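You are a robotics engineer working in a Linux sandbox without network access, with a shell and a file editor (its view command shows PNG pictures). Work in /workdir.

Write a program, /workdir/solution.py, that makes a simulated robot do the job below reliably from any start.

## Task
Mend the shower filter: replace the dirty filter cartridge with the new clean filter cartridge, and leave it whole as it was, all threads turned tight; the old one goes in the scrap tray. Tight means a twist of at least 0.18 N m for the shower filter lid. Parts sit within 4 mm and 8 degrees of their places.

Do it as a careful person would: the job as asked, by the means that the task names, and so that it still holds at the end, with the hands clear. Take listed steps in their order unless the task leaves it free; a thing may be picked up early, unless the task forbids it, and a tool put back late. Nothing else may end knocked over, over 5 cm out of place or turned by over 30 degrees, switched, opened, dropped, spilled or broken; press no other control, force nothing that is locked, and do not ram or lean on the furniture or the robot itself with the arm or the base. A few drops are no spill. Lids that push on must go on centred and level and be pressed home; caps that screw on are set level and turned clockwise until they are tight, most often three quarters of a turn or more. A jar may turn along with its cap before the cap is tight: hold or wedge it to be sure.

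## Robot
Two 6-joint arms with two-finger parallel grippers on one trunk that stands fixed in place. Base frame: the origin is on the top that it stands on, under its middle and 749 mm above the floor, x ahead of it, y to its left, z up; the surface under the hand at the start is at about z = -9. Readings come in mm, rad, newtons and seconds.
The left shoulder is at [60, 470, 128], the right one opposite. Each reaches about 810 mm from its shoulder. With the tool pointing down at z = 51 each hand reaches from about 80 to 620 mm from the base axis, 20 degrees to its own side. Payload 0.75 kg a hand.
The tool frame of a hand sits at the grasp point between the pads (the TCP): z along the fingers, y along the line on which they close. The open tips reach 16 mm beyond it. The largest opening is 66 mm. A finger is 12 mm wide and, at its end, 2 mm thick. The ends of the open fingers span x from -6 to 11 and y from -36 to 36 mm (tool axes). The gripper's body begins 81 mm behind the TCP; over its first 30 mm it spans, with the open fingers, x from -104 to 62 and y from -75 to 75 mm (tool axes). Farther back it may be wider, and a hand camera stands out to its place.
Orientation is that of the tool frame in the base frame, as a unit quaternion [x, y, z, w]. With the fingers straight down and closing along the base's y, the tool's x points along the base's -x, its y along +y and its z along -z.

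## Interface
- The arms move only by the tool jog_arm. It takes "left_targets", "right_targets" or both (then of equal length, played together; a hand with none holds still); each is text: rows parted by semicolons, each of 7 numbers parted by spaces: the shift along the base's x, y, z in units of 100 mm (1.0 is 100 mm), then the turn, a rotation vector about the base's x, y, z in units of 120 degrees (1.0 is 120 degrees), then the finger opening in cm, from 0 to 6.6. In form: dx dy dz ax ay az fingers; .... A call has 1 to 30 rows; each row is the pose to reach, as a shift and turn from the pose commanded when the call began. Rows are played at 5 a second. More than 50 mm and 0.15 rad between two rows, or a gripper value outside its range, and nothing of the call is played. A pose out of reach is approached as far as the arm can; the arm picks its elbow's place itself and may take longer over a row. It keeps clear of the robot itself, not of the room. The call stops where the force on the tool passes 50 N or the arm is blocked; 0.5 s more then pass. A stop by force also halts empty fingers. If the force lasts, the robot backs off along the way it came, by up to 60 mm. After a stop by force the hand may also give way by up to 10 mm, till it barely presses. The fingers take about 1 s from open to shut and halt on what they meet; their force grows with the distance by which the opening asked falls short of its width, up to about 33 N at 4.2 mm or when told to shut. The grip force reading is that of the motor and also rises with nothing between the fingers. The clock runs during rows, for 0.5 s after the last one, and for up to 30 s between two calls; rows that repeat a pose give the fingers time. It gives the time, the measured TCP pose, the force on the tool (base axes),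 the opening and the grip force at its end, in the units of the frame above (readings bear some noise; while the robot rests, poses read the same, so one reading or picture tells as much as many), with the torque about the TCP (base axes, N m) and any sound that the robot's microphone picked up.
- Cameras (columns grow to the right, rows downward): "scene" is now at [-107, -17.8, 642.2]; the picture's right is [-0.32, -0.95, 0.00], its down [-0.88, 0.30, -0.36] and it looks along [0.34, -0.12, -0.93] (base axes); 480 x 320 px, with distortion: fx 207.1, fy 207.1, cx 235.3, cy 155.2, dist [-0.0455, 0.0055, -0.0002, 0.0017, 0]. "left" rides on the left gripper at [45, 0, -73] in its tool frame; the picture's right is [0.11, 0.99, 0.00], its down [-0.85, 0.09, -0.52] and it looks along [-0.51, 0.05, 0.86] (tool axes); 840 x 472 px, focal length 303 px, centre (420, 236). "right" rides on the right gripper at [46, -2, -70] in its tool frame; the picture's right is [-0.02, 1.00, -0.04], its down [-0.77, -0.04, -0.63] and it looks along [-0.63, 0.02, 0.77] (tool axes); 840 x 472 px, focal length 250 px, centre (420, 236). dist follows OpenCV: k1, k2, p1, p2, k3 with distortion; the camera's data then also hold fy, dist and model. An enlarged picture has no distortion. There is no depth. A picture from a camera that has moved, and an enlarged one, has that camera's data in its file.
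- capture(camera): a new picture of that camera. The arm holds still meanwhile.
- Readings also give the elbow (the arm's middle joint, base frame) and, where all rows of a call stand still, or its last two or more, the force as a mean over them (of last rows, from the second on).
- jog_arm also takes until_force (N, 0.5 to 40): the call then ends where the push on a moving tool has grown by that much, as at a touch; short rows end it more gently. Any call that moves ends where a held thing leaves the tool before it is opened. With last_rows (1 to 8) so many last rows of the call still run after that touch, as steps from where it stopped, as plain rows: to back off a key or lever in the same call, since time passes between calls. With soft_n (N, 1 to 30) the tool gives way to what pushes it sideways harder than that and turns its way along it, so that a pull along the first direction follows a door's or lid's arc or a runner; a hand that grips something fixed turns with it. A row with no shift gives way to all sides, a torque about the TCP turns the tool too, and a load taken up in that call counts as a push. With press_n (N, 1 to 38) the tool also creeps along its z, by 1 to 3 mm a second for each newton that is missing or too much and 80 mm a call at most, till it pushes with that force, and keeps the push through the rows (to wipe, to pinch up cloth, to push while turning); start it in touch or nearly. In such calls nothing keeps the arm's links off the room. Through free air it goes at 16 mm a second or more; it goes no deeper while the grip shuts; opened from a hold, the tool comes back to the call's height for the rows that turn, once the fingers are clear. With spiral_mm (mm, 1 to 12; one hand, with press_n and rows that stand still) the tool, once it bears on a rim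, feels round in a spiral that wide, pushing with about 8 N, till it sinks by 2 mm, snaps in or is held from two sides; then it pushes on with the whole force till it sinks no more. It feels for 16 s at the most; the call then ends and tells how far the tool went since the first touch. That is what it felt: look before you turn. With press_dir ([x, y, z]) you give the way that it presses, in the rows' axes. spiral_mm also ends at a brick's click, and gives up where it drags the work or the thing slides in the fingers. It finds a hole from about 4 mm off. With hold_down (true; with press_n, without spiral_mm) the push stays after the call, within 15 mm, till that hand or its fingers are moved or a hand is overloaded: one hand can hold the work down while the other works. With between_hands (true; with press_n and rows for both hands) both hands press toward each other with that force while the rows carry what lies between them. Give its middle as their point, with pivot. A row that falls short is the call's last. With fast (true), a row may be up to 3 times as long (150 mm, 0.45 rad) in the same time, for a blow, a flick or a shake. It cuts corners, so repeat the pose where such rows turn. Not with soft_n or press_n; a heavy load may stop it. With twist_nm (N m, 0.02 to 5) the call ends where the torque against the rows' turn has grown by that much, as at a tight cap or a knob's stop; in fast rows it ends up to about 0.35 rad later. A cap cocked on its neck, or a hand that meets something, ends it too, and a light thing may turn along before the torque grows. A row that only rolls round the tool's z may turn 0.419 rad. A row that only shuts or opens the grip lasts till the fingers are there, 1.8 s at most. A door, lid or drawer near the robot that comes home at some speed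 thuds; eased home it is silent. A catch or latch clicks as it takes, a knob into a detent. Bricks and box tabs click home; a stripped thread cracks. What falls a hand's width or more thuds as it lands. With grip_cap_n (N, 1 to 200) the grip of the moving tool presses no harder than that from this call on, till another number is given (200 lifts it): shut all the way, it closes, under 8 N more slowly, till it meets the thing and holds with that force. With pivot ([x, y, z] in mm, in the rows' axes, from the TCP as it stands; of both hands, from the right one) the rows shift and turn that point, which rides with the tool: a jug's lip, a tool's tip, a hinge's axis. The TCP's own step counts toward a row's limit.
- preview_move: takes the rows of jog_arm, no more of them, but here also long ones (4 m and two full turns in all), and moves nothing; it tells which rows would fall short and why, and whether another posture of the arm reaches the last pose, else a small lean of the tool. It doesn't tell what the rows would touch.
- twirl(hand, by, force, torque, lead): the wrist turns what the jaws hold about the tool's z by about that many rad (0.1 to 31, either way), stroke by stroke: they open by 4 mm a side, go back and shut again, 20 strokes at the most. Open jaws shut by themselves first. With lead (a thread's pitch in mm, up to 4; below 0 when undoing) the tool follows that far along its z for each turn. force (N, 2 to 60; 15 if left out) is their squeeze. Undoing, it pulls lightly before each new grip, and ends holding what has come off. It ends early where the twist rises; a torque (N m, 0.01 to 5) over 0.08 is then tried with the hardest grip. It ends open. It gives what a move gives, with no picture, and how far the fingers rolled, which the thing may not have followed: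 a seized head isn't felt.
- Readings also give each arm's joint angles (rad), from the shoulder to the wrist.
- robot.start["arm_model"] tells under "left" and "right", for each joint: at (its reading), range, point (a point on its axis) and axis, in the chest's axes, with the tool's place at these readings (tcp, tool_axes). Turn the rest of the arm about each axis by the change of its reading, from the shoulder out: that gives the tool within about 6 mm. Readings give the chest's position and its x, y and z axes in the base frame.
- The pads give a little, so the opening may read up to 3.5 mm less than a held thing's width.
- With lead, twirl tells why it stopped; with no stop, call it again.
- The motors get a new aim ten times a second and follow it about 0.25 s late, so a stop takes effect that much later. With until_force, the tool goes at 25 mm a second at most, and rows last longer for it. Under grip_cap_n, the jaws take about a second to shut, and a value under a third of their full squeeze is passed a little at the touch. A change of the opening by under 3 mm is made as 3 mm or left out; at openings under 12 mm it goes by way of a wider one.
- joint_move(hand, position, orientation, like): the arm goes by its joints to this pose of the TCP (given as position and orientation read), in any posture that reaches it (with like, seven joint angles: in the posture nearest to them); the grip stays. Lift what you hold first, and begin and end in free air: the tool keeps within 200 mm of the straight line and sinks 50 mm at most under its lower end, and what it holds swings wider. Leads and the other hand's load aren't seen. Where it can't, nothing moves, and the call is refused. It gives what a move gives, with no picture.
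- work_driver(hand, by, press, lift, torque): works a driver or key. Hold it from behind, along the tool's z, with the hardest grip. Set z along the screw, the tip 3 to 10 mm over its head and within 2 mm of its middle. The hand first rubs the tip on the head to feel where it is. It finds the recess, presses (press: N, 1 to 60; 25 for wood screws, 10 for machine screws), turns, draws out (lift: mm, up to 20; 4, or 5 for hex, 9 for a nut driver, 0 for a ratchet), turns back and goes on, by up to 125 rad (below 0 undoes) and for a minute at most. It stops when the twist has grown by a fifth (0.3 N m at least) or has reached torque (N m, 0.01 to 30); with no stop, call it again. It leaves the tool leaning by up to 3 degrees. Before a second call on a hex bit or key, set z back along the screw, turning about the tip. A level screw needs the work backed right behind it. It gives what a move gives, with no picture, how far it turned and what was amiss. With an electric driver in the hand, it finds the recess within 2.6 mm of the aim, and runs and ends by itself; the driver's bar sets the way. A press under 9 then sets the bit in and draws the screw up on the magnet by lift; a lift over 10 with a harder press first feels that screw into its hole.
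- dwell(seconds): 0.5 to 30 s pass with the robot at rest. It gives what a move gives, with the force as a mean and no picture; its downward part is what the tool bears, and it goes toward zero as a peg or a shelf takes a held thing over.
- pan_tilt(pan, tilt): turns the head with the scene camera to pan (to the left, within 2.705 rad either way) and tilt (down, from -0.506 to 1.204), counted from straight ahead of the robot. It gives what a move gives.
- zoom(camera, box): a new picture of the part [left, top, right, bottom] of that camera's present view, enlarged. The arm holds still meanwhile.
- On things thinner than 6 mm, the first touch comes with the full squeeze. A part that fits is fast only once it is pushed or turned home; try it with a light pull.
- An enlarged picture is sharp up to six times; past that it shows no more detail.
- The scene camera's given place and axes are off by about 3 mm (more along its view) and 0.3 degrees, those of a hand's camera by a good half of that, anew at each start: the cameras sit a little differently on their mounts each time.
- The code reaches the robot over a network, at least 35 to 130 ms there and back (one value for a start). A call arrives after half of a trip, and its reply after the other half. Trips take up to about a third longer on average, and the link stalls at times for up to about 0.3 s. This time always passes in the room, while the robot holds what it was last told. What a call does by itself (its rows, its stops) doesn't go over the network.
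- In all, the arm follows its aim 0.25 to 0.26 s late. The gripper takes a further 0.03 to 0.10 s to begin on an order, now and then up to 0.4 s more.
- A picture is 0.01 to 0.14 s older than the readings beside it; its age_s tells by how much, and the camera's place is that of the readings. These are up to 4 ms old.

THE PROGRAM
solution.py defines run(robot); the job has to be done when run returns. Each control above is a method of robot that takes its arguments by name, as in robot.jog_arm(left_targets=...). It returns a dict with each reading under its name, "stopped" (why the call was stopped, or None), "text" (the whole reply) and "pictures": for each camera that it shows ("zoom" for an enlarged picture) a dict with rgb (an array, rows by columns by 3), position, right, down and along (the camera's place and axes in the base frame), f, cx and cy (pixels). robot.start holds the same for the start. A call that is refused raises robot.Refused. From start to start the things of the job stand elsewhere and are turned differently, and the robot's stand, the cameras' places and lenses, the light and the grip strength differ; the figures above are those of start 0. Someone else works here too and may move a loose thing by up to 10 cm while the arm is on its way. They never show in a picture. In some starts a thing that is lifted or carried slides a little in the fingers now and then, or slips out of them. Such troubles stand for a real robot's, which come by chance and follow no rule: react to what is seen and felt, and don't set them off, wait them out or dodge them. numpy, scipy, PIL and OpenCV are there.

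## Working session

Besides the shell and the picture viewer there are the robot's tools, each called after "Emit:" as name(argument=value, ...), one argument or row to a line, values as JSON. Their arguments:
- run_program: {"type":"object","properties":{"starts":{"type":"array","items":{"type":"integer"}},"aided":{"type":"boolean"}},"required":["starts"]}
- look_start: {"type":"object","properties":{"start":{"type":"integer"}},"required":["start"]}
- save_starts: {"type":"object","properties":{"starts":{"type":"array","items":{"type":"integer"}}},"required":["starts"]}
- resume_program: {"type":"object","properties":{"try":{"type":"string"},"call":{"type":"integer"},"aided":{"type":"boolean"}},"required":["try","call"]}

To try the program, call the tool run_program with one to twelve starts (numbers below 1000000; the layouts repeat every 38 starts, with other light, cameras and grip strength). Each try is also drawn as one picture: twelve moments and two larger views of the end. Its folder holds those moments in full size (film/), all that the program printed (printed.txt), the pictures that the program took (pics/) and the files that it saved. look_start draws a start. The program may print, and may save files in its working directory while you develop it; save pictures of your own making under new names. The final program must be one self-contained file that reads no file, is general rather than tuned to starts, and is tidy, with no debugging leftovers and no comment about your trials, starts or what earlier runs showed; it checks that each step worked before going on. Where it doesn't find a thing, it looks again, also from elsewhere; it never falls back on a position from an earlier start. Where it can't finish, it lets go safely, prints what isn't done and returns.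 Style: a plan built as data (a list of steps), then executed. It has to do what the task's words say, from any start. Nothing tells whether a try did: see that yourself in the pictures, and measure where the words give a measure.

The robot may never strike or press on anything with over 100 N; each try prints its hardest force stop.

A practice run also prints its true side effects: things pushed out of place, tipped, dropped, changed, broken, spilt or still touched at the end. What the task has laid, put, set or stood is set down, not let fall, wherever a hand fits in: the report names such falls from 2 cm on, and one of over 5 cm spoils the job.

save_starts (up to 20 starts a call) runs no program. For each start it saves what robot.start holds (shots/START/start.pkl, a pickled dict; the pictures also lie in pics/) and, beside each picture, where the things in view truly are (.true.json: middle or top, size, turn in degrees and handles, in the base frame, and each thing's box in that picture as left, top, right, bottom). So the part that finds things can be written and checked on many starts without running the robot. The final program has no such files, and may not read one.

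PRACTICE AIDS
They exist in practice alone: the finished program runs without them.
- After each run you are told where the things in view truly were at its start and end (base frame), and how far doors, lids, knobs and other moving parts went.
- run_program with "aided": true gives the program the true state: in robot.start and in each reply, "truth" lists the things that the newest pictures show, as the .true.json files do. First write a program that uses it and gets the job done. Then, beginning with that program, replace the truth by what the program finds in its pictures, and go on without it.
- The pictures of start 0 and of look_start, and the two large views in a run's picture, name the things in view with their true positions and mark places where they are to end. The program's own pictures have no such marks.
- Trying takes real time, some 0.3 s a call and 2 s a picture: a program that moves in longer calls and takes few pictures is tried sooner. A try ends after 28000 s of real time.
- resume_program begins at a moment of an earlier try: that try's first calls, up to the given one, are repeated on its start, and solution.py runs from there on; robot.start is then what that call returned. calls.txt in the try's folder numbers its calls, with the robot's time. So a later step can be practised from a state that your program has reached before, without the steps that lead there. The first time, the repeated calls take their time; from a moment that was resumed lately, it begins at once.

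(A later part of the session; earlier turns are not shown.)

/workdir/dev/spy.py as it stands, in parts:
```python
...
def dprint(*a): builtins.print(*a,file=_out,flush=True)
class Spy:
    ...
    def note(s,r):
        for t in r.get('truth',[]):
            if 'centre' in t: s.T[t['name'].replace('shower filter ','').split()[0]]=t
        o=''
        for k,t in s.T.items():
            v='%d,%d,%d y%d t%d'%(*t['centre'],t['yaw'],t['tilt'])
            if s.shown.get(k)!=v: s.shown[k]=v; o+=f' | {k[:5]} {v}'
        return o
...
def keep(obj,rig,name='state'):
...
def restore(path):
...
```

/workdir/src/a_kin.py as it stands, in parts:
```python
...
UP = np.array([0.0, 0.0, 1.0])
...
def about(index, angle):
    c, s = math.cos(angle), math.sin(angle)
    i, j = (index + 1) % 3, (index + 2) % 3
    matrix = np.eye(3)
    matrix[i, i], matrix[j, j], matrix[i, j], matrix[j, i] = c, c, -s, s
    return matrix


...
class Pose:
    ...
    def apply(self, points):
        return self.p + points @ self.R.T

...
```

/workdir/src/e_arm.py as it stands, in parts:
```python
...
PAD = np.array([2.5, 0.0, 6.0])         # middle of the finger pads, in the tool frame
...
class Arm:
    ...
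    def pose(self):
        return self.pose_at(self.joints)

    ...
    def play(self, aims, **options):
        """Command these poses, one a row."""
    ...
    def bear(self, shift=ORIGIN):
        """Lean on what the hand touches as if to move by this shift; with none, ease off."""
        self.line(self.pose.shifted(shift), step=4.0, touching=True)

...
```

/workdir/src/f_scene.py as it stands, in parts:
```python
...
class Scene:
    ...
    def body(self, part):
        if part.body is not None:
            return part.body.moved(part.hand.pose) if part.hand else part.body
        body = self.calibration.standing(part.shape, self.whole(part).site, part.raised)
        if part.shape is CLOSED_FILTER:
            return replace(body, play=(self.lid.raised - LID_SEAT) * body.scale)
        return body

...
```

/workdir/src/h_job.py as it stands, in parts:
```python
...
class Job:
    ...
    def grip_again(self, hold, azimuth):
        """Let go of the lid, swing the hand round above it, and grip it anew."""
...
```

```bash
cd /workdir && cat src/h_job.py; cat dev/spy.py dev/exp8.py dev/mk.sh
```

```text
# ----------------------------------------------------------------- the job

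TILTS = (0, 15, 30, 45)                     # of the fingers against a standing cartridge, in degrees
LYING_TILTS = (-50, -60, -40, -70, 60, 70)
THREAD_PITCH, THREAD_TURNS = 2.0, 3.6
TRIES = 6


class Job:
    """The robot's skills, and the steps of the repair that are made of them."""

    def __init__(self, robot):
        self.rig = Rig(robot)
        self.arms, self.calibration = self.rig.arms, self.rig.calibration
        self.scene = Scene(self.rig)
        self.planner = Planner(self.scene)
        self.at_work = []       # the arms whose fingers are round a part
        self.home = None        # the site where the filter stood before it was moved for room
        self.tight = False

    # -- moving

    def travel(self, arm, goal, margin=18.0):
        path = self.planner.route(arm, goal, margin) or self.planner.route(arm, goal, margin / 2)
        if path is None:
            raise Trouble(f"the {arm.side} arm has no clear way")
        arm.follow(path)

    @staticmethod
    def rest_pose(arm):
        return Pose(SHOULDER[arm.side] + [210, 0, 150], tool_axes(0, 90))

    def is_parked(self, arm):
        return arm.pose.gap(self.rest_pose(arm))[0] < 40

    def park(self, arm):
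        self.withdraw(arm)
        if not self.is_parked(arm):
            self.travel(arm, self.rest_pose(arm))

    def withdraw(self, arm, distance=STAND_OFF):
        """Ease off, open the fingers and draw them back."""
        if arm in self.at_work:
            arm.bear()
            if arm.opening == 0:
                arm.fingers(float(np.clip(arm.width + 19, NIPPLE_OPENING, WIDE_OPEN)))
            self.at_work.remove(arm)
            arm.line(arm.pose.backed(distance), step=8.0)

    # -- looking

    def look_from_all_round(self, sees, what):
        """Call sees(camera) from one viewpoint after another until it succeeds."""
        if sees("scene"):
            return
        for arm, swing in itertools.product(self.arms.values(), (0.5, 1.0)):
            azimuth = -swing * np.sign(SHOULDER[arm.side][1])
            path = self.planner.route(arm, Pose(SHOULDER[arm.side] + 330 * heading(azimuth) + 130 * UP,
                                                tool_axes(azimuth, 75)))
            if path:
                arm.follow(path)
                seen = sees(arm.side)
                self.park(arm)
                if seen or sees("scene"):
                    return
        raise Trouble(f"the {what} is not to be seen")

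    def search(self, part):
        self.look_from_all_round(lambda camera: self.scene.find(camera, part), part.name)

    def make_sure_nothing_moved(self):
        if self.scene.review():
            raise Trouble("something has been moved")

    # -- taking and leaving

    def shut_on(self, arm, width, what):
        arm.fingers(0.0)
        if not -5.5 < arm.width - width * self.calibration.scale < 2.5:
            raise Trouble(f"the fingers did not shut on the {what}")

    def reach_for(self, arm, part, tilt, azimuth):
        """Bring the open fingers round a part's top, looking again on the way."""
        def grip():
            body = self.scene.body(part)
            return stance(grip_on(body, tilt), body, azimuth)

        arm.fingers(opening_for(part.shape))
        self.travel(arm, grip().backed(STAND_OFF))
        self.scene.expect(arm.side, part)
        arm.settle(grip().backed(STAND_OFF - 15), 1.5, height_within=3.0)
        self.scene.expect(arm.side, part)
        self.at_work.append(arm)
        arm.settle(grip())

    def take_hold(self, arm, part):
        """Note that the part, which the fingers have shut on, is now in the hand."""
        body = self.scene.body(part).moved(arm.pose.inverse())
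        self.scene.note(part, body=replace(body, foot=body.foot * [1, 0, 1], axis=unit(body.axis * [1, 0, 1])), hand=arm)

    def lift(self, part):
        """Raise a held part clear of what it stands in."""
        arm = part.hand
        arm.line(arm.pose.shifted(self.planner.headroom(self.scene.body(part)) * UP), step=6.0)
        self.scene.check_grip(part)

    def pick(self, arm, part, tilt, azimuth):
        self.reach_for(arm, part, tilt, azimuth)
        self.shut_on(arm, 2 * (CARTRIDGE_R if part.shape is CARTRIDGE else NIPPLE_R), part.name)
        self.take_hold(arm, part)
        self.lift(part)

    def poised(self, part, foot, azimuth):
        """The tool's pose at which a held part stands upright on this point."""
        return stance(part.body, replace(part.body, foot=foot, axis=UP), azimuth)

    def carry(self, part, place, azimuth=None):
        """Carry a held part to just over a place. Gives the azimuth at which it arrives."""
        scene, there = self.scene, replace(part.body, foot=place, axis=UP)
        if azimuth is None:
            but = (scene.housing,) if place[2] > self.calibration.table + 2 * TRAY_FLOOR else ()
            azimuth = self.planner.azimuth_for(part.hand, part.body, there, self.planner.obstacles(but, part.hand))
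            if azimuth is None:
                raise Trouble(f"the {part.name} cannot be brought there as it is held")
        self.travel(part.hand, self.poised(part, place + self.planner.headroom(there) * UP, azimuth))
        scene.check_grip(part)
        return azimuth

    def lower(self, part, level):
        """Lower a held part as if to a little under this level. Gives how far over the level it comes to rest."""
        arm = part.hand
        arm.bear((level - 6 - self.scene.body(part).foot[2]) * UP)
        return self.scene.body(part).foot[2] - level

    def set_down(self, part, place):
        """Stand a held part on the table or in the tray."""
        arm, scene, into_tray = part.hand, self.scene, self.scene.in_tray(place)
        azimuth = self.carry(part, place)
        moved = scene.review()
        if into_tray:
            scene.view(arm.side, [place], 200)
            if not scene.in_tray(place, 36):
                return self.set_down(part, scene.ground(scene.tray.pose.p))
        elif moved:
            raise Trouble("something has been moved")
        arm.settle(self.poised(part, place + 8 * UP, azimuth), 2.5, height_within=3.0)
        if self.lower(part, place[2]) < -3:
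            self.lower(part, place[2] - 5)
        scene.check_grip(part)
        body = scene.body(part)
        if body.foot[2] > place[2] + 5 or degrees_between(body.axis, UP) > 8:
            raise Trouble(f"the {part.name} does not stand on its place")
        scene.note_standing(part, body.foot)
        self.withdraw(arm)
        scene.expect(arm.side, part)

    def shift(self, part, places, tilts):
        """Stand a part on the first of the places that an arm can bring it to."""
        transfer = self.planner.transfer(part, places, tilts)
        if transfer is None:
            raise Trouble(f"no arm can move the {part.name}")
        self.start(transfer, part)
        self.set_down(part, transfer.place)

    def start(self, transfer, part):
        self.park(self.arms[OTHER[transfer.arm.side]])
        self.pick(transfer.arm, part, transfer.tilt, transfer.azimuth)

    def make_ready(self, part, place, tilts, sides=SIDES, keep_free=()):
        """Stand the part up and bring it within reach, if need be. Gives the transfer to the place."""
        planner, body = self.planner, self.scene.body(part)
        transfer = planner.transfer(part, [place], tilts, sides=sides) if body.axis[2] > 0.5 else None
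        if transfer is None:
            spots = (spot for spot in planner.spots(part, (body.foot + place) / 2, keep_free)[:150:3]
                     if planner.transfer(part, [place], tilts, replace(body, foot=spot, axis=UP), sides))
            self.shift(part, list(itertools.islice(spots, 25)), TILTS if body.axis[2] > 0.5 else LYING_TILTS)
            transfer = planner.transfer(part, [place], tilts, sides=sides)
        if transfer is None:
            raise Trouble(f"the {part.name} is out of reach")
        return transfer

    # -- holding and turning

    def hold_housing(self, hold):
        arm, scene = hold.holder, self.scene

        def grip():
            return side_grip(scene.body(scene.housing), hold.axes)

        self.park(hold.turner)
        arm.fingers(WIDE_OPEN)
        self.travel(arm, grip().backed(STAND_OFF).shifted(30 * UP))
        self.make_sure_nothing_moved()
        scene.expect(arm.side, scene.housing)
        arm.settle(grip().backed(STAND_OFF - 5), 1.5, height_within=2.5)
        scene.expect(arm.side, scene.housing)
        self.at_work.append(arm)
        arm.settle(grip(), 1.3)
        self.shut_on(arm, 2 * WALL_R, "housing")
        arm.bear(-3 * UP)
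        scene.note_standing(scene.housing, scene.body(scene.housing).foot)
        scene.expect(arm.side, scene.housing)

    def plan_hold(self):
        hold = self.planner.hold()
        if hold is None:
            raise Trouble("there is no room to hold the filter")
        return hold

    def stroke(self, hold, angle):
        """Turn the gripped lid by this angle (anticlockwise), following its thread."""
        arm, lid = hold.turner, self.scene.body(self.scene.lid)
        centring = (lid.top - arm.pose.apply(PAD)) * [1, 1, 0]
        arm.bear(0.5 * centring + (0.5 if angle > 0 else -2.5) * UP)
        arm.roll(-angle, THREAD_PITCH * angle / (2 * math.pi))

    def grip_again(self, hold, azimuth):
        """Let go of the lid, swing the hand round above it, and grip it anew."""
        arm, scene = hold.turner, self.scene
        gripped = arm.pose.apply(PAD)
        self.withdraw(arm, 17.0)
        lid = scene.body(scene.lid)
        arm.roll(arm.solve(stance(grip_on(lid), lid, azimuth))[5] - arm.joints[5])
        lid = replace(lid, foot=lid.foot + gripped - lid.top + 1.0 * UP)
        view, fit = scene.glance(arm.side, scene.housing, lid, 8.0)
        if fit is None:
            raise Trouble("the lid is not where it was left")
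        lid = fit.body.moved(view.to_camera.inverse())
        if degrees_between(lid.axis, UP) > 8:
            raise Trouble("the lid sits askew")
        lid = replace(lid, foot=lid.top - LID_H * lid.scale * UP, axis=UP)
        scene.lid.raised = (lid.foot[2] - self.calibration.table) / lid.scale
        self.at_work.append(arm)
        arm.settle(stance(grip_on(lid), lid, azimuth))
        self.shut_on(arm, 2 * NIPPLE_R, "lid")

    def unscrew(self, hold):
        arm, scene = hold.turner, self.scene
        self.reach_for(arm, scene.lid, 0, hold.least)
        self.shut_on(arm, 2 * NIPPLE_R, "lid")
        sweep = hold.most - hold.least
        for count in range(math.ceil(THREAD_TURNS * 2 * math.pi / sweep)):
            if count:
                self.grip_again(hold, hold.least)
            self.stroke(hold, sweep)
        scene.note(scene.lid, body=grip_on(scene.body(scene.lid)), hand=arm)
        arm.bear(14 * UP)
        scene.sight(hold.holder.side, scene.housing)
        self.lift(scene.lid)

    # -- the steps

    def survey(self):
        scene = self.scene
        for arm in self.arms.values():
            arm.line(self.rest_pose(arm), step=25.0)
        self.rig.turn_head(0.0, 1.2)
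        scene.map_table(scene.view("scene", WORKSPACE))
        self.search(scene.housing)
        self.search(scene.clean)
        self.look_from_all_round(lambda camera: scene.find_tray(scene.view(camera, WORKSPACE)), "scrap tray")

    def calibrate(self):
        """Look at the parts with each hand from several postures."""
        scene = self.scene
        for side, arm in self.arms.items():
            looks = 0
            for pitch, swing, roll in ((50, 0, 0), (45, 0.6, 0), (45, -0.6, 0), (85, 0, -1.3), (65, 0, 1.3),
                                       (45, 0, -1.3), (40, 0, 1.3), (30, 0.5, 0), (30, -0.5, 0), (30, 0, 0)):
                middle = scene.body(scene.housing).middle
                pose = Pose(middle, tool_axes(bearing(side, middle) + swing, pitch) @ about(2, roll))
                pose = pose.backed(135 if looks else 200)
                if looks < 5 and self.planner.room_at(arm, pose, WIDE_OPEN, self.planner.obstacles(arm=arm)) > 25:
                    self.travel(arm, pose, 30.0)
                    looks += scene.sight(side, scene.housing)
            self.park(arm)

    def make_room(self):
        scene, planner = self.scene, self.planner
        scene.review()
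        if planner.hold():
            return
        housing, hold = scene.body(scene.housing), planner.hold(but=(scene.clean,))
        if hold:
            spots = planner.spots(scene.clean, scene.body(scene.clean).foot, self.holder_room(hold))
            return self.shift(scene.clean, spots[:40], TILTS)
        spots = (spot for spot in planner.spots(scene.housing, housing.foot, room=15)
                 if all(planner.hold(replace(housing, foot=spot + 8 * heading(angle))) for angle in (0, 2.1, 4.2)))
        if self.home is None:
            self.home = scene.housing.site
        self.move_filter(list(itertools.islice(spots, 3)))

    def move_filter(self, places):
        transfer = self.planner.transfer(self.scene.housing, places, (0,))
        if transfer is None:
            raise Trouble("no arm can move the filter")
        self.start(transfer, self.scene.housing)
        self.set_down(self.scene.housing, transfer.place)

    def holder_room(self, hold):
        grip = side_grip(self.scene.body(self.scene.housing), hold.axes)
        return [solid for pose in (grip, grip.backed(STAND_OFF))
                for solid in hold.holder.solids(hold.holder.solve(pose), WIDE_OPEN)]

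    def take_lid_off(self):
        scene, hold = self.scene, self.plan_hold()
        self.hold_housing(hold)
        self.unscrew(hold)
        spots = self.planner.spots(scene.lid, scene.body(scene.housing).foot, self.holder_room(hold))
        obstacles = self.planner.obstacles(arm=hold.turner)
        spot = next(spot for spot in spots if self.planner.azimuth_for(
            hold.turner, scene.lid.body, replace(scene.lid.body, foot=spot, axis=UP), obstacles) is not None)
        self.set_down(scene.lid, spot)
        self.withdraw(hold.holder)
        scene.note_standing(scene.housing, scene.body(scene.housing).foot)
        scene.expect(hold.holder.side, scene.housing)
        self.park(hold.holder)

    def scrap_dirty_cartridge(self):
        scene = self.scene
        transfer = self.make_ready(scene.dirty, scene.ground(scene.tray.pose.p), TILTS)
        self.start(transfer, scene.dirty)
        self.set_down(scene.dirty, transfer.place)

    def fit_clean_cartridge(self):
        scene, part = self.scene, self.scene.clean
        transfer = self.make_ready(part, scene.body(scene.housing).at(FLOOR_H), TILTS)
        self.start(transfer, part)
        arm, azimuth = transfer.arm, self.carry(part, transfer.place)
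        scene.expect(arm.side, scene.housing)
        housing = scene.body(scene.housing)
        arm.settle(self.poised(part, housing.top + 6 * UP, azimuth), 1.0, part.body.foot, 2.5)
        if self.lower(part, housing.top[2] - 5) > 2:
            raise Trouble("the cartridge has met the housing's rim")
        arm.settle(self.poised(part, housing.at(FLOOR_H + 20), azimuth), 1.3, part.body.foot, 3.0)
        if self.lower(part, housing.at(FLOOR_H)[2]) > 3:
            raise Trouble("the cartridge does not go down into its seat")
        scene.note(part, True, FLOOR_H)
        self.withdraw(arm)
        scene.expect(arm.side, scene.housing)

    def put_lid_on(self):
        scene, hold = self.scene, self.plan_hold()
        arm, lid = hold.turner, scene.lid
        self.hold_housing(hold)
        body = scene.body(lid)
        azimuth = self.planner.azimuth_for(arm, grip_on(body), body, self.planner.obstacles((lid,), arm))
        self.pick(arm, lid, 0, azimuth)
        rim = scene.body(scene.housing).at(HOUSING_H)
        self.carry(lid, rim, hold.most)
        for offset in [ORIGIN] + [1.8 * heading(angle) for angle in range(6)]:
            arm.settle(self.poised(lid, rim + offset + 4 * UP, hold.most), 0.6, lid.body.foot, 2.0)
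            scene.view(hold.holder.side, [rim], 100)
            if self.lower(lid, rim[2] - 5) < 2.5:
                break
        scene.view(hold.holder.side, [rim], 100)
        self.hold = hold




import builtins, pickle, traceback
np.set_printoptions(precision=1,suppress=True,linewidth=200)
_out=open('out.txt','w')
def dprint(*a): builtins.print(*a,file=_out,flush=True)
class Spy:
    def __init__(s,robot):
        global SPY; SPY=s
        s.r=robot; s.start=robot.start; s.Refused=robot.Refused; s.n=0; s.last=robot.start; s.T={}; s.shown={}
        s.note(robot.start)
    def note(s,r):
        for t in r.get('truth',[]):
            if 'centre' in t: s.T[t['name'].replace('shower filter ','').split()[0]]=t
        o=''
        for k,t in s.T.items():
            v='%d,%d,%d y%d t%d'%(*t['centre'],t['yaw'],t['tilt'])
            if s.shown.get(k)!=v: s.shown[k]=v; o+=f' | {k[:5]} {v}'
        return o
    def __getattr__(s,name):
        def f(**k):
            r=getattr(s.r,name)(**k); s.n+=1
            if 't' in r: s.last=r
            o=f'  {s.n} {name[:4]} '+' '.join(f'{a}={np.round(b,2) if isinstance(b,(float,list)) else b}' for a,b in k.items() if 'targets' not in a and a!='box')
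            for h in ('left','right'):
                if h+'_targets' in k:
                    rows=k[h+'_targets'].split(';'); w=np.array(rows[-1].split(),float); o+='%s n%d d(%.1f %.1f %.1f) r%.0f'%(h[0].upper(),len(rows),*w[:3]*100,np.linalg.norm(w[3:6])*120)
                    if 't' in r: o+=' > (%.1f %.1f %.1f) q%.2f F(%.0f %.0f %.0f) T%.2f w%.1f'%(*r[h+'_position'],r[h+'_joint angles'][6],*r[h+'_ft_force'],r[h+'_wrist_torque'][2],r[h+'_gripper_width'])
            ex={a:b for a,b in r.items() if a not in s.KEYS and 'allow' not in a and 'mean' not in a and 'times' not in a and not a.startswith(('left_','right_'))}
            if r['stopped']: o+=f' STOP {r["stopped"]}'
            if ex: o+=f' EXTRA {ex}'
            dprint(o+s.note(r))
            return r
        return f
    KEYS={'stopped','text','t','chest position','chest axes','head pan, tilt','pictures','truth','taken','arm_model','stops so far'}

def keep(obj,rig,name='state'):
    r=rig.robot; rig.robot=None
    def flat(o,seen):
        for g in ('CARTRIDGE','LID','EMPTY_HOUSING','OPEN_FILTER','CLOSED_FILTER'):
            if o is globals()[g]: return ('G',g)
        if isinstance(o,(list,tuple)) and not hasattr(o,'_fields'): return ('L',type(o).__name__,[flat(x,seen) for x in o])
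        if isinstance(o,dict): return ('D',{k:flat(v,seen) for k,v in o.items()})
        if hasattr(o,'__dict__') and type(o).__name__ in globals():
            if id(o) in seen: return ('R',id(o))
            seen[id(o)]=o; return ('O',type(o).__name__,id(o),{k:flat(v,seen) for k,v in o.__dict__.items() if k not in('rgb','dx','dy')})
        return ('V',o)
    pickle.dump(flat(obj,{}),open(name+'.pkl','wb')); rig.robot=r
def restore(path):
    def build(f,seen):
        if f[0]=='G': return globals()[f[1]]
        if f[0]=='L': return (list if f[1]=='list' else tuple)([build(x,seen) for x in f[2]])
        if f[0]=='D': return {k:build(v,seen) for k,v in f[1].items()}
        if f[0]=='R': return seen[f[1]]
        if f[0]=='O':
            o=object.__new__(globals()[f[1]]); seen[f[2]]=o
            o.__dict__.update({k:build(v,seen) for k,v in f[3].items()}); return o
        return f[1]
    return build(pickle.load(open(path,'rb')),{})

def hook(cls,name,before=None,after=None):
    if not hasattr(cls,name): return
    f=getattr(cls,name)
    def g(*a,**k):
        if before: dprint(before(*a,**k))
        r=f(*a,**k)
        if after: dprint(after(r,*a,**k))
        return r
    setattr(cls,name,g)
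def terr(S,part,body=None):
    k={'filter':'housing'}.get(part.name,part.name.split()[0]); t=SPY.T.get(k)
    if not t or not part.known: return ''
    b=body or S.body(part); c=b.at(39) if k=='housing' else b.middle
    return ' err %s'%(c-t['centre'])
_fit=View.fit
def _f(s,*a,**k):
    global LASTFIT; r=_fit(s,*a,**k); LASTFIT='none' if r is None else 'q%.2f pl%.1f~%.1f'%(r.quality,r.body.play,r.play_sd); return r
View.fit=_f
_search=View.search; REC=open('fits.pkl','wb')
def _se(s,b,reach):
    global LASTFIT; r=_search(s,b,reach); LASTFIT='none' if r is None else 'q%.2f pl%.1f~%.1f'%(r.quality,r.body.play,r.play_sd)
    record(s,b,reach,r and r.body); return r
def record(s,b,reach,r):
    nm=lambda b:b and ([g for g in ('CARTRIDGE','LID','EMPTY_HOUSING','OPEN_FILTER','CLOSED_FILTER') if b.shape is globals()[g]][0],b.foot,b.axis,b.scale,b.play)
    pickle.dump(dict(n=SPY.n,cam=s.camera,jpg=cv2.imencode('.jpg',s.rgb.astype(np.uint8),[1,97,cv2.IMWRITE_JPEG_SAMPLING_FACTOR,cv2.IMWRITE_JPEG_SAMPLING_FACTOR_444])[1],f=s.f,c=s.centre,joints=s.joints,rp=(s.read_pose.p,s.read_pose.R),tc=(s.to_camera.p,s.to_camera.R),
        bl=[(x.pose.p,x.pose.R,x.half,x.is_round) for x in s.blockers],b=nm(b),reach=reach,r=nm(r),T=dict(SPY.T)),REC); REC.flush()
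View.search=_se
_su=Calibration.surprise; SU=[]
def _s(s,x): r=_su(s,x); SU.append(round(r,1)); return r
Calibration.surprise=_s
def _sight(r,S,cam,part,*a):
    o=f' sight {cam} {part.name} {r} {LASTFIT} su{SU}'+terr(S,S.whole(part)); SU.clear(); return o
hook(Scene,'sight',after=_sight)
hook(Scene,'find',after=lambda r,S,cam,part:f'# find {cam} {part.name} {r}'+terr(S,part))
hook(Scene,'review',after=lambda r,S:'# review MOVED' if r else ' review ok')
hook(Scene,'check_grip',after=lambda r,S,p:f' grip {p.name} {LASTFIT} top{p.body.top} ax{np.degrees(p.body.axis[:2])}'+terr(S,p))
hook(Job,'lower',after=lambda r,J,p,l:f'# lower {p.name} {r:.1f}'+terr(J.scene,p))
hook(Job,'pick',before=lambda J,a,p,t,az:f'# pick {p.name} {a.side} tilt {t}')
hook(Job,'hold_housing',before=lambda J,h:f'# hold {h.holder.side} range {h.most-h.least:.1f}')
hook(Job,'grip_again',after=lambda r,J,h,az:f' regrip {LASTFIT} play {(J.scene.lid.raised-LID_SEAT)*J.calibration.scale:.1f}')
def showcal(c):
    sd=np.sqrt(np.diag(c.spread))
    dprint('# table %.1f~%.1f scale %.3f'%(c.table,sd[0],c.scale),*['%s %s~%s'%(h[0],np.degrees(c.x[c.OFFSETS[h]]),np.degrees(sd[c.OFFSETS[h]])) for h in SIDES])
def run(robot):
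    robot=Spy(robot); job=Job(robot)
    try:
        for s in 'survey calibrate make_room take_lid_off scrap_dirty_cartridge fit_clean_cartridge put_lid_on'.split():
            dprint('## ',s,robot.n,robot.last['t']); keep(job,job.rig,s); getattr(job,s)()
            if s in('calibrate','put_lid_on'): showcal(job.calibration)
        keep(job,job.rig,'end')
    except Exception: dprint('#',traceback.format_exc()[-700:].replace('\n','\n#'))
#!/bin/sh
cd /workdir; cat src/[a-y]_*.py dev/spy.py dev/$1.py > solution.py; python3 -m py_compile solution.py
```

```bash
cd /workdir && tail -30 runs/026_start8/out.txt | cut -c1-220; cat > dev/exp9.py <<'EOF'
def run(robot):
    robot=Spy(robot)
    job=restore('/workdir/runs/026_start8/end.pkl'); job.rig.robot=robot
    hold=job.hold; arm=hold.turner; scene=job.scene
    try:
        b=scene.body(scene.lid)
        scene.note(scene.lid,True,(b.foot[2]-job.calibration.table)/b.scale)
        sweep=hold.most-hold.least
        for count in range(12):
            if count: job.grip_again(hold,hold.most)
            lid=scene.body(scene.lid)
            arm.bear(0.5*(lid.top-arm.pose.apply(PAD))*[1,1,0]-2.5*UP)
            n=math.ceil(sweep/0.3)
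            try:
                arm.play([Pose(arm.aim.p-s*sweep/math.pi*UP,arm.aim.R@about(2,s*sweep)) for s in np.arange(1,n+1)/n],twist_nm=0.3)
            except Trouble as e:
                dprint('#',e); dprint(robot.last['text']); 
                robot.capture(camera='scene')
                break
            dprint('# twist',arm.twist)
            robot.capture(camera='scene')
        keep(job,job.rig,'end')
    except Exception: dprint('#',traceback.format_exc()[-700:].replace('\n','\n#'))
EOF
dev/mk.sh exp9
```

```text
  172 jog_ L n2 d(3.5 -0.6 10.2) r1 > (195.6 -109.7 38.4) q0.07 F(-2 2 -4) T0.03 w65.8
  173 jog_ L n3 d(0.0 0.0 0.0) r0 > (196.2 -109.8 38.3) q0.07 F(-2 5 1) T-0.02 w48.5 | housi 200,-115,31 y-141 t1 | clean 199,-115,52 y-123 t1
  174 jog_ L n2 d(-2.3 0.4 -12.5) r1 > (196.2 -110.2 38.3) q0.07 F(-1 8 6) T-0.03 w48.5
  175 capt camera=left
 sight left filter True q0.63 pl0.9~0.4 su[3.4] err [-0.6 -1.2 -2.9]
# pick lid right tilt 0
  176 jog_ R n3 d(0.0 0.0 0.0) r0 > (270.0 -470.4 281.6) q-0.00 F(5 1 4) T-0.09 w38.0
  177 jog_ R n16 d(-62.1 269.6 -174.0) r63 > (207.4 -203.5 110.2) q-0.02 F(1 1 4) T-0.05 w38.0
  178 zoom camera=right
 sight right lid True q0.70 pl0.0~1.5 su[0.9] err [-0.4 -2.4 -2.6]
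  179 jog_ R n4 d(1.9 -1.1 -15.4) r1 > (208.0 -203.6 95.2) q-0.01 F(0 1 4) T0.01 w38.0
  180 zoom camera=right
 sight right lid True q0.69 pl0.0~1.5 su[0.6] err [-0.4 -2.3 -2.5]
  181 jog_ R n7 d(-1.3 0.6 -30.5) r1 > (207.4 -203.7 63.1) q-0.01 F(2 1 3) T-0.04 w38.0
  182 jog_ R n3 d(0.0 0.0 0.0) r0 > (207.1 -204.0 63.6) q-0.01 F(-0 -3 6) T0.04 w16.8 | lid 206,-208,27 y-22 t0
  183 jog_ R n4 d(2.6 4.0 22.9) r2 > (207.1 -204.8 77.2) q-0.01 F(-0 -2 -6) T0.04 w16.8 | lid 206,-208,40 y-22 t0
  184 zoom camera=right
 grip lid q0.57 pl0.0~1.5 top[ 2.1 -0.8  5.3] ax[-0.  -0.1] err [ 0.  -2.6 -2.2]
  185 jog_ R n30 d(-11.9 85.3 100.3) r157 > (197.6 -118.2 180.8) q-2.62 F(-3 -8 -4) T-0.06 w16.8 | clean 200,-115,52 y-123 t1 | lid 199,-119,143 y138 t0
  186 jog_ R n2 d(-1.1 3.6 -0.8) r5 > (196.5 -114.9 179.4) q-2.71 F(-2 -8 -3) T-0.08 w16.8 | lid 198,-115,141 y144 t0
  187 zoom camera=right
 grip lid q0.68 pl0.0~1.5 top[ 1.7 -0.2  6.5] ax[ 0.2 -0.1] err [-0.4 -1.4 -2.6]
  188 jog_ R n8 d(4.4 -4.5 -42.4) r1 > (200.8 -115.0 142.2) q-2.70 F(0 1 4) T0.11 w16.8 | lid 203,-116,104 y143 t0
  189 jog_ R n2 d(-5.6 3.1 5.4) r1 > (195.9 -115.0 142.1) q-2.71 F(-1 -4 -2) T-0.07 w16.8 | lid 198,-116,104 y144 t0
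  190 jog_ R n2 d(5.2 -0.4 0.1) r1 > (198.3 -114.3 142.0) q-2.71 F(-2 -1 -1) T-0.05 w16.8 | lid 200,-115,104 y144 t0
  191 capt camera=left
  192 jog_ R n5 d(-2.1 -1.1 -20.5) r1 > (198.5 -113.6 133.5) q-2.71 F(0 -0 15) T-0.03 w16.8 | housi 200,-115,31 y-141 t0 | clean 200,-115,52 y-123 t0 | lid 200,-115,95 y144 t0
# lower lid 0.4 err [-0.1 -0.3 -2.5]
  193 capt camera=left
# table -8.1~2.3 scale 0.931 l [-0.2  0.4 -0.5 -1.6 -2.   3.5]~[0.6 0.1 0.1 0.  0.1 0.2] r [-0.5  0.2  0.1  0.9  0.4  0.6]~[0.4 0.2 0.2 0.  0.1 0.4]
```

Emit:
resume_program(
  try="026_start8",
  call=193,
  aided=true,
)

```text
start 8: the program ran to its end; ended at 448 s after 47 calls; force stops 0; side effects: sf body is still touched; sf lid is still touched; picture: runs/027_start8/film.png
truly, at the start (base frame, mm): shower filter housing middle [199.0, -115.0, 31.0], turned -141.0 degrees; clean filter cartridge middle [107.0, -126.0, 39.0], turned -108.0 degrees; shower filter lid middle [199.0, -115.0, 90.0], turned 30.0 degrees; dirty filter cartridge middle [199.0, -115.0, 52.0], turned -141.0 degrees; scrap tray top [48.0, 158.0, -2.0], turned -90.0 degrees; leaflet middle [422.0, -152.0, 122.0], turned -87.0 degrees
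truly, at the end (base frame, mm): shower filter housing middle [198.0, -116.0, 31.0], turned -144.0 degrees; clean filter cartridge middle [198.0, -116.0, 52.0], turned -126.0 degrees; shower filter lid middle [199.0, -116.0, 89.0], turned 70.0 degrees; dirty filter cartridge middle [47.0, 153.0, 43.0], turned -155.0 degrees; leaflet middle [422.0, -152.0, 122.0], turned -87.0 degrees; scrap tray middle [49.0, 154.0, 10.0], turned -90.0 degrees
```

```bash
cd /workdir && cat runs/027_start8/out.txt | cut -c1-240; ls runs/027_start8
```

```text
  1 jog_ R n2 d(-0.4 0.0 7.0) r1 > (198.4 -113.8 133.4) q-2.71 F(2 5 8) T0.08 w16.8
  2 jog_ twist_nm=0.3R n19 d(0.0 0.0 -1.7) r51 > (199.3 -115.8 131.9) q2.68 F(0 -0 7) T0.13 w16.8 | clean 199,-115,52 y-124 t0 | lid 200,-116,94 y-165 t0
# twist 0.13144814245523084
  3 capt camera=scene
  4 jog_ R n2 d(2.0 -0.1 4.9) r1 > (199.3 -115.7 131.8) q2.68 F(-2 -4 -4) T0.04 w16.8
  5 jog_ R n3 d(0.0 0.0 0.0) r0 > (199.4 -115.5 131.8) q2.68 F(-0 2 0) T-0.08 w37.8
  6 jog_ R n4 d(0.3 0.9 22.5) r1 > (199.1 -115.5 147.4) q2.68 F(-0 0 -5) T-0.02 w37.8
  7 jog_ R n14 d(0.0 0.0 0.0) r52 > (200.4 -114.0 149.5) q-2.69 F(0 5 -3) T-0.05 w37.8
  8 zoom camera=right
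  9 jog_ R n5 d(-5.3 -1.1 -28.1) r2 > (196.8 -114.0 132.7) q-2.70 F(1 1 3) T-0.06 w37.8
  10 jog_ R n2 d(4.8 -0.9 1.8) r1 > (198.3 -115.0 132.5) q-2.71 F(-1 -2 2) T-0.06 w37.8
  11 jog_ R n3 d(0.0 0.0 0.0) r0 > (197.3 -116.2 131.1) q-2.71 F(-3 -4 1) T-0.06 w16.8 | housi 200,-115,31 y-142 t0
 regrip q0.72 pl0.0~1.5 play 4.6
  12 jog_ R n2 d(-2.4 -0.7 -5.3) r0 > (197.5 -115.9 131.0) q-2.71 F(0 0 9) T-0.01 w17.0 | clean 200,-115,52 y-124 t0 | lid 200,-116,93 y-166 t0
  13 jog_ twist_nm=0.3R n19 d(0.0 0.0 -1.7) r51 > (199.4 -116.6 129.2) q2.68 F(-0 -2 8) T0.09 w17.0 | housi 199,-116,31 y-142 t0 | clean 199,-115,52 y-124 t0 | lid 199,-116,92 y-115 t0
# twist 0.08989769237729164
  14 capt camera=scene
  15 jog_ R n2 d(2.6 0.3 7.7) r1 > (199.4 -116.6 129.2) q2.68 F(-0 -3 -0) T0.07 w17.0
  16 jog_ R n3 d(0.0 0.0 0.0) r0 > (199.3 -117.3 129.2) q2.68 F(-0 -4 -2) T0.02 w38.0
  17 jog_ R n4 d(0.3 0.1 22.5) r1 > (199.7 -117.6 144.4) q2.68 F(-0 -0 -5) T-0.01 w38.0
  18 jog_ R n14 d(0.0 0.0 0.0) r51 > (199.3 -117.1 146.5) q-2.69 F(-1 -1 -4) T-0.04 w38.0
  19 zoom camera=right
  20 jog_ R n4 d(-5.3 0.3 -27.4) r2 > (198.0 -114.9 130.9) q-2.71 F(0 1 3) T-0.05 w38.0
  21 jog_ R n2 d(0.2 1.0 1.7) r1 > (196.0 -116.6 128.0) q-2.71 F(-3 -7 -1) T0.10 w38.0
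  22 jog_ R n2 d(4.0 -2.4 4.4) r1 > (197.1 -115.7 127.9) q-2.70 F(2 6 -1) T0.06 w38.0
  23 jog_ R n3 d(0.0 0.0 0.0) r0 > (197.5 -114.9 128.9) q-2.70 F(2 6 0) T0.01 w17.0 | clean 199,-115,52 y-125 t0 | lid 199,-116,92 y-116 t0
 regrip q0.72 pl0.0~1.5 play 2.6
  24 jog_ R n2 d(-1.5 1.5 -8.5) r1 > (197.5 -114.9 128.9) q-2.70 F(0 0 6) T-0.02 w17.0
  25 jog_ twist_nm=0.3R n19 d(0.0 0.0 -1.7) r51 > (198.6 -116.1 127.1) q2.69 F(0 -2 6) T0.10 w17.0 | housi 199,-116,31 y-143 t0 | clean 199,-116,52 y-125 t0 | lid 199,-116,90 y-64 t0
# twist 0.10012774209478821
  26 capt camera=scene | lid 199,-116,90 y-65 t0
  27 jog_ R n2 d(1.8 0.2 7.8) r1 > (198.6 -116.1 127.1) q2.69 F(1 2 2) T-0.01 w17.0
  28 jog_ R n3 d(0.0 0.0 0.0) r0 > (198.7 -115.4 127.2) q2.69 F(-1 1 -0) T0.02 w38.0
  29 jog_ R n4 d(0.5 1.5 22.7) r1 > (198.4 -115.2 143.3) q2.69 F(-0 0 -4) T-0.01 w38.0
  30 jog_ R n14 d(0.0 0.0 0.0) r51 > (199.7 -114.3 146.4) q-2.69 F(2 3 -4) T-0.10 w38.0
  31 zoom camera=right
  32 jog_ R n5 d(-5.7 -2.0 -26.8) r2 > (196.1 -115.4 130.1) q-2.71 F(1 1 4) T-0.09 w38.0
  33 jog_ R n2 d(5.4 -0.3 1.7) r1 > (197.3 -115.8 129.6) q-2.71 F(-1 -2 1) T0.05 w38.0
  34 jog_ R n3 d(0.0 0.0 0.0) r0 > (197.1 -116.2 129.0) q-2.71 F(-2 -3 1) T-0.04 w16.8 | housi 199,-116,31 y-143 t1 | clean 199,-116,52 y-125 t1 | lid 199,-117,90 y-65 t1
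 regrip q0.72 pl0.0~1.5 play 1.5
  35 jog_ R n2 d(-2.0 -0.3 -4.0) r0 > (198.2 -115.7 129.0) q-2.71 F(-0 1 9) T-0.05 w16.8 | lid 200,-116,90 y-65 t1
  36 jog_ twist_nm=0.3R n19 d(0.0 0.0 -1.7) r51 > (198.3 -115.0 126.5) q2.67 F(-2 -2 4) T0.45 w17.0 | housi 198,-116,31 y-143 t1 | clean 198,-116,52 y-126 t1 | lid 199,-117,89 y64 t1
# twist 0.45027151881436184
  37 capt camera=scene
  38 jog_ R n2 d(1.7 2.0 7.1) r2 > (198.3 -115.0 126.5) q2.68 F(-1 -1 -2) T-0.21 w16.8
  39 jog_ R n3 d(0.0 0.0 0.0) r0 > (198.1 -115.9 126.8) q2.68 F(-2 -4 -3) T-0.11 w37.8 | clean 198,-116,52 y-125 t1
  40 jog_ R n4 d(0.1 -0.0 22.8) r1 > (198.7 -116.2 143.8) q2.68 F(0 -1 -5) T0.01 w37.8
  41 jog_ R n14 d(0.0 0.0 0.0) r52 > (198.4 -116.0 144.9) q-2.69 F(-1 0 -4) T-0.03 w37.8
  42 zoom camera=right
  43 jog_ R n4 d(-2.5 -3.2 -27.7) r2 > (197.4 -116.2 127.6) q-2.71 F(-2 -0 2) T-0.08 w37.8
  44 jog_ R n3 d(0.0 0.0 0.0) r0 > (197.7 -116.5 127.5) q-2.71 F(-0 -0 3) T-0.06 w17.0
 regrip q0.72 pl0.0~1.5 play 0.4
  45 jog_ R n2 d(-1.3 1.7 -2.1) r0 > (197.7 -116.4 127.4) q-2.71 F(-1 -4 6) T0.02 w17.0
  46 jog_ twist_nm=0.3R n19 d(0.0 0.0 -1.7) r51 > (195.7 -119.2 126.1) q0.10 F(-2 -2 1) T-0.29 w16.0 STOP stopped in row 12 (right hand): the torque grew by the amount asked; the commanded pose is now the measured one EXTRA {'stopped in row
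# the right arm was held up: stopped in row 12 (right hand): the torque grew by the amount asked; the commanded pose is now the measured one
t: 447.3
left_position: [195.0, -111.4, 37.1]
left_orientation: [0.489, 0.629, -0.389, 0.463]
left_ft_force: [-0.9, 2.2, -0.2]
left_wrist_torque: [-0.31, -0.06, 0.19]
left_gripper_width: 47.8
left_grip_force: 30.1
left_joint angles: [1.333, 0.642, 0.0, 1.868, -0.042, -0.665, 0.063]
left_elbow: [112.9, 249.0, 333.1]
right_position: [195.7, -119.2, 126.1]
right_orientation: [-0.532, 0.847, -0.006, 0.009]
right_ft_force: [-1.5, -2.2, 1.2]
right_wrist_torque: [0.27, 0.06, -0.29]
right_gripper_width: 16.0
right_grip_force: 32.9
right_joint angles: [1.213, 0.103, 0.0, 1.789, -0.021, 1.244, 0.096]
right_elbow: [92.0, -386.0, 420.1]
right joints allow a turn about the tool's z of: [2.967, -3.142]
chest position: [0.1, 0.1, 128.0]
chest axes: [[1.0, 0.0, 0.0], [0.0, 1.0, 0.0], [0.0, 0.0, 1.0]]
head pan, tilt: [0.0, 1.197]
stopped in row 12 (right hand): the torque grew by the amount asked; the commanded pose is now the measured one
  47 capt camera=scene
calls.txt
end.pkl
film
film.png
fits.pkl
out.txt
pics
printed.txt
solution.py
```

```bash
cd /workdir && tail -15 runs/027_start8/calls.txt | cut -c1-100; cat > dev/exp10.py <<'EOF'
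def run(robot):
    robot=Spy(robot)
    def roll(deg,dz=0,w=0,hold=0):
        n=max(1,math.ceil(abs(deg)/8))
        r=robot.jog_arm(right_targets=';'.join(f'0 0 {dz*s/100} 0 0 {-deg*s/120} {w}' for s in list(np.arange(1,n+1)/n)+[1]*hold))
        t=SPY.T
        dprint('#',deg,r['right_wrist_torque'],r['left_wrist_torque'],r['right_joint angles'][6],t['lid']['yaw'],t['housing']['yaw'],t['lid']['centre'],{k:v for k,v in r.items() if 'mean' in k})
    roll(200,-1)
    dprint(SPY.T['lid'])
    for i in range(22): roll(4,hold=3)
    r=robot.dwell(seconds=3); dprint(r['text'])
    for i in range(12): roll(-3,hold=3)
EOF
dev/mk.sh exp10
```

```text
226 421.2 s jog_arm
227 423.3 s jog_arm
228 424.4 s jog_arm
229 429.6 s jog_arm
230 429.8 s capture
231 430.9 s jog_arm
232 432.5 s jog_arm
233 434.0 s jog_arm
234 437.6 s jog_arm
235 437.7 s zoom
236 439.3 s jog_arm
237 440.9 s jog_arm
238 442.0 s jog_arm
239 447.3 s jog_arm
240 447.4 s capture
```

Emit:
resume_program(
  try="027_start8",
  call=228,
  aided=true,
)

```text
start 8: the program ran to its end; ended at 484 s after 36 calls; force stops 0; side effects: sf body is still touched; sf lid is still touched; picture: runs/028_start8/film.png
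truly, at the start (base frame, mm): shower filter housing middle [199.0, -115.0, 31.0], turned -141.0 degrees; clean filter cartridge middle [107.0, -126.0, 39.0], turned -108.0 degrees; shower filter lid middle [199.0, -115.0, 90.0], turned 30.0 degrees; dirty filter cartridge middle [199.0, -115.0, 52.0], turned -141.0 degrees; scrap tray top [48.0, 158.0, -2.0], turned -90.0 degrees; leaflet middle [422.0, -152.0, 122.0], turned -87.0 degrees
truly, at the end (base frame, mm): shower filter housing middle [197.0, -116.0, 31.0], turned -145.0 degrees; clean filter cartridge middle [197.0, -116.0, 52.0], turned -126.0 degrees; shower filter lid middle [198.0, -116.0, 89.0], turned 97.0 degrees; dirty filter cartridge middle [47.0, 153.0, 43.0], turned -155.0 degrees; leaflet middle [422.0, -152.0, 122.0], turned -87.0 degrees; scrap tray middle [49.0, 154.0, 10.0], turned -90.0 degrees
```

```bash
cd /workdir && grep -v '^  ' runs/028_start8/out.txt | cut -c1-240
```

```text
# 200 [0.17, 0.13, 0.12] [-0.25, -0.26, -0.07] 0.749 96.0 -144.0 [196.0, -117.0, 89.0] {}
{'name': 'shower filter lid', 'centre': [196.0, -117.0, 89.0], 'size': [53.0, 53.0, 66.0], 'yaw': 96.0, 'tilt': 0, 'foot_top_z': [56.0, 122.0]}
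# 4 [0.1, 0.06, 0.14] [-0.13, -0.22, -0.1] 0.822 92.0 -144.0 [196.0, -117.0, 89.0] {'left_mean force': [-1.45, 3.7, 2.69], 'right_mean force': [1.96, 3.72, 3.25]}
# 4 [-0.18, 0.06, 0.14] [-0.07, -0.24, -0.08] 0.89 88.0 -144.0 [196.0, -117.0, 89.0] {'left_mean force': [-1.34, 3.56, 2.76], 'right_mean force': [2.71, 5.5, 6.5]}
# 4 [0.2, 0.03, 0.18] [0.06, -0.22, -0.1] 0.958 84.0 -144.0 [196.0, -116.0, 89.0] {'left_mean force': [-1.43, 4.74, 3.33], 'right_mean force': [2.1, 3.34, 4.91]}
# 4 [-0.07, 0.05, 0.17] [-0.13, -0.24, -0.16] 1.021 81.0 -144.0 [196.0, -116.0, 89.0] {'left_mean force': [-1.35, 4.27, 2.83], 'right_mean force': [3.46, 6.63, 7.69]}
# 4 [0.14, 0.08, 0.24] [0.05, -0.19, -0.1] 1.098 77.0 -144.0 [196.0, -116.0, 89.0] {'left_mean force': [-1.59, 5.25, 3.68], 'right_mean force': [2.35, 3.95, 7.83]}
# 4 [-0.16, 0.07, 0.2] [-0.13, -0.21, -0.21] 1.157 74.0 -144.0 [196.0, -116.0, 89.0] {'left_mean force': [-1.14, 4.38, 2.65], 'right_mean force': [2.67, 5.65, 9.7]}
# 4 [0.15, 0.03, 0.22] [-0.07, -0.2, -0.22] 1.232 70.0 -144.0 [196.0, -116.0, 89.0] {'left_mean force': [-1.45, 4.74, 3.5], 'right_mean force': [0.61, -0.26, 4.89]}
# 4 [-0.09, 0.04, 0.28] [0.03, -0.15, -0.24] 1.297 66.0 -144.0 [196.0, -116.0, 89.0] {'left_mean force': [-1.79, 4.92, 3.24], 'right_mean force': [2.5, 4.23, 8.83]}
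# 4 [-0.05, 0.12, 0.28] [-0.01, -0.18, -0.22] 1.368 64.0 -144.0 [196.0, -116.0, 89.0] {'left_mean force': [-1.66, 4.98, 3.13], 'right_mean force': [2.97, 4.98, 8.91]}
# 4 [-0.07, 0.07, 0.38] [-0.19, -0.16, -0.28] 1.438 64.0 -144.0 [196.0, -116.0, 89.0] {'left_mean force': [-1.54, 5.4, 2.8], 'right_mean force': [3.16, 4.44, 9.42]}
# 4 [0.13, 0.06, 0.41] [-0.05, -0.14, -0.27] 1.504 64.0 -144.0 [196.0, -116.0, 89.0] {'left_mean force': [-1.62, 5.72, 3.63], 'right_mean force': [2.61, 2.48, 9.38]}
# 4 [-0.05, 0.07, 0.39] [0.03, -0.17, -0.29] 1.58 64.0 -144.0 [196.0, -116.0, 89.0] {'left_mean force': [-1.56, 5.58, 3.6], 'right_mean force': [2.39, 1.82, 7.28]}
# 4 [-0.13, 0.06, 0.37] [0.01, -0.14, -0.2] 1.648 64.0 -144.0 [196.0, -116.0, 89.0] {'left_mean force': [-1.44, 5.48, 4.06], 'right_mean force': [2.74, 4.17, 8.7]}
# 4 [-0.04, 0.05, 0.24] [0.07, -0.21, -0.2] 1.721 64.0 -144.0 [196.0, -116.0, 89.0] {'left_mean force': [-1.52, 5.64, 4.01], 'right_mean force': [2.2, 2.1, 7.93]}
# 4 [-0.03, 0.04, 0.33] [0.0, -0.14, -0.24] 1.785 64.0 -144.0 [196.0, -116.0, 89.0] {'left_mean force': [-1.62, 4.92, 3.37], 'right_mean force': [2.25, 1.79, 6.81]}
# 4 [-0.01, 0.01, 0.4] [-0.07, -0.13, -0.29] 1.857 64.0 -144.0 [196.0, -116.0, 89.0] {'left_mean force': [-1.29, 5.3, 3.65], 'right_mean force': [1.49, 1.48, 6.09]}
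# 4 [-0.03, 0.06, 0.44] [-0.05, -0.06, -0.32] 1.925 64.0 -144.0 [196.0, -116.0, 89.0] {'left_mean force': [-1.52, 5.04, 3.36], 'right_mean force': [1.87, 1.86, 6.93]}
# 4 [0.02, -0.05, 0.36] [-0.08, -0.08, -0.27] 1.997 64.0 -144.0 [196.0, -116.0, 89.0] {'left_mean force': [-1.39, 4.87, 3.44], 'right_mean force': [1.98, 1.72, 4.6]}
# 4 [-0.09, 0.01, 0.31] [-0.05, -0.11, -0.24] 2.068 64.0 -144.0 [197.0, -116.0, 89.0] {'left_mean force': [-1.8, 5.32, 2.97], 'right_mean force': [2.69, 4.32, 8.64]}
# 4 [-0.11, 0.15, 0.15] [-0.05, -0.2, -0.11] 2.145 64.0 -144.0 [197.0, -116.0, 89.0] {'left_mean force': [-1.51, 4.08, 3.13], 'right_mean force': [1.53, 2.72, 6.14]}
# 4 [-0.11, 0.05, 0.25] [-0.21, -0.15, -0.2] 2.208 63.0 -145.0 [198.0, -115.0, 89.0] {'left_mean force': [-0.91, 4.11, 2.61], 'right_mean force': [2.1, 3.88, 6.38]}
# 4 [-0.02, -0.02, 0.43] [-0.18, -0.12, -0.28] 2.279 63.0 -145.0 [198.0, -115.0, 89.0] {'left_mean force': [-0.79, 4.01, 2.81], 'right_mean force': [3.06, 6.35, 6.28]}
t: 465.9
left_position: [194.3, -111.3, 37.2]
left_orientation: [0.49, 0.628, -0.389, 0.463]
left_ft_force: [-1.6, 4.0, 1.9]
left_mean force: [-0.94, 4.28, 2.44]
left_wrist_torque: [-0.13, -0.14, -0.27]
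left_gripper_width: 47.5
left_grip_force: 30.1
left_joint angles: [1.335, 0.642, 0.0, 1.868, -0.044, -0.665, 0.063]
left_elbow: [113.0, 248.7, 333.0]
right_position: [198.2, -113.9, 126.1]
right_orientation: [0.521, 0.854, 0.005, -0.009]
right_ft_force: [4.4, 7.5, 5.4]
right_mean force: [3.05, 6.63, 6.42]
right_wrist_torque: [-0.05, -0.05, 0.33]
right_gripper_width: 16.8
right_grip_force: 32.9
right_joint angles: [1.192, 0.117, 0.0, 1.77, 0.017, 1.241, 2.281]
right_elbow: [95.0, -381.9, 419.0]
chest position: [0.1, 0.1, 128.0]
chest axes: [[1.0, 0.0, 0.0], [0.0, 1.0, 0.0], [0.0, 0.0, 1.0]]
head pan, tilt: [0.0, 1.197]
# -3 [-0.09, -0.1, -0.2] [0.1, -0.17, 0.01] 2.253 64.0 -145.0 [198.0, -115.0, 89.0] {'left_mean force': [-1.22, 3.38, 3.42], 'right_mean force': [0.8, 3.07, 5.33]}
# -3 [0.01, 0.02, -0.09] [-0.14, -0.14, 0.03] 2.196 67.0 -145.0 [198.0, -115.0, 89.0] {'left_mean force': [-1.42, 3.88, 2.51], 'right_mean force': [1.69, 3.68, 4.1]}
# -3 [0.28, -0.09, -0.27] [-0.01, -0.18, 0.08] 2.145 70.0 -145.0 [198.0, -115.0, 89.0] {'left_mean force': [-1.23, 2.66, 2.21], 'right_mean force': [-1.0, -1.63, 1.43]}
# -3 [0.24, -0.12, -0.23] [-0.03, -0.22, 0.13] 2.094 73.0 -145.0 [198.0, -116.0, 89.0] {'left_mean force': [-1.45, 2.57, 2.62], 'right_mean force': [-0.76, -2.03, 1.42]}
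# -3 [0.26, -0.09, -0.18] [-0.06, -0.17, 0.08] 2.037 76.0 -145.0 [198.0, -116.0, 89.0] {'left_mean force': [-0.97, 2.17, 2.32], 'right_mean force': [-1.05, -1.72, 1.79]}
# -3 [0.25, -0.16, -0.21] [-0.07, -0.18, 0.07] 1.988 79.0 -145.0 [198.0, -116.0, 89.0] {'left_mean force': [-1.21, 2.44, 2.35], 'right_mean force': [-0.71, -1.84, 1.41]}
# -3 [0.26, -0.12, -0.19] [0.03, -0.18, 0.07] 1.934 82.0 -145.0 [198.0, -116.0, 89.0] {'left_mean force': [-1.02, 2.44, 2.67], 'right_mean force': [-0.78, -1.66, 1.97]}
# -3 [0.31, -0.38, -0.15] [0.32, -0.1, 0.02] 1.873 85.0 -145.0 [198.0, -116.0, 89.0] {'left_mean force': [-1.1, 2.47, 3.12], 'right_mean force': [-1.39, -2.47, 0.9]}
# -3 [0.23, -0.18, -0.12] [0.12, -0.12, 0.03] 1.827 88.0 -145.0 [198.0, -116.0, 89.0] {'left_mean force': [-1.21, 2.35, 2.8], 'right_mean force': [-0.72, -1.52, 1.91]}
# -3 [0.24, -0.1, -0.11] [0.17, -0.15, 0.06] 1.77 91.0 -145.0 [198.0, -116.0, 89.0] {'left_mean force': [-1.01, 2.41, 2.83], 'right_mean force': [-0.92, -1.41, 2.13]}
# -3 [0.26, -0.14, -0.13] [0.2, -0.16, 0.04] 1.721 94.0 -145.0 [198.0, -116.0, 89.0] {'left_mean force': [-1.45, 2.57, 2.75], 'right_mean force': [-0.61, -1.74, 1.92]}
# -3 [0.12, -0.1, -0.12] [0.21, -0.15, 0.05] 1.667 97.0 -145.0 [198.0, -116.0, 89.0] {'left_mean force': [-1.28, 2.48, 3.07], 'right_mean force': [-1.45, -2.36, 3.28]}
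```

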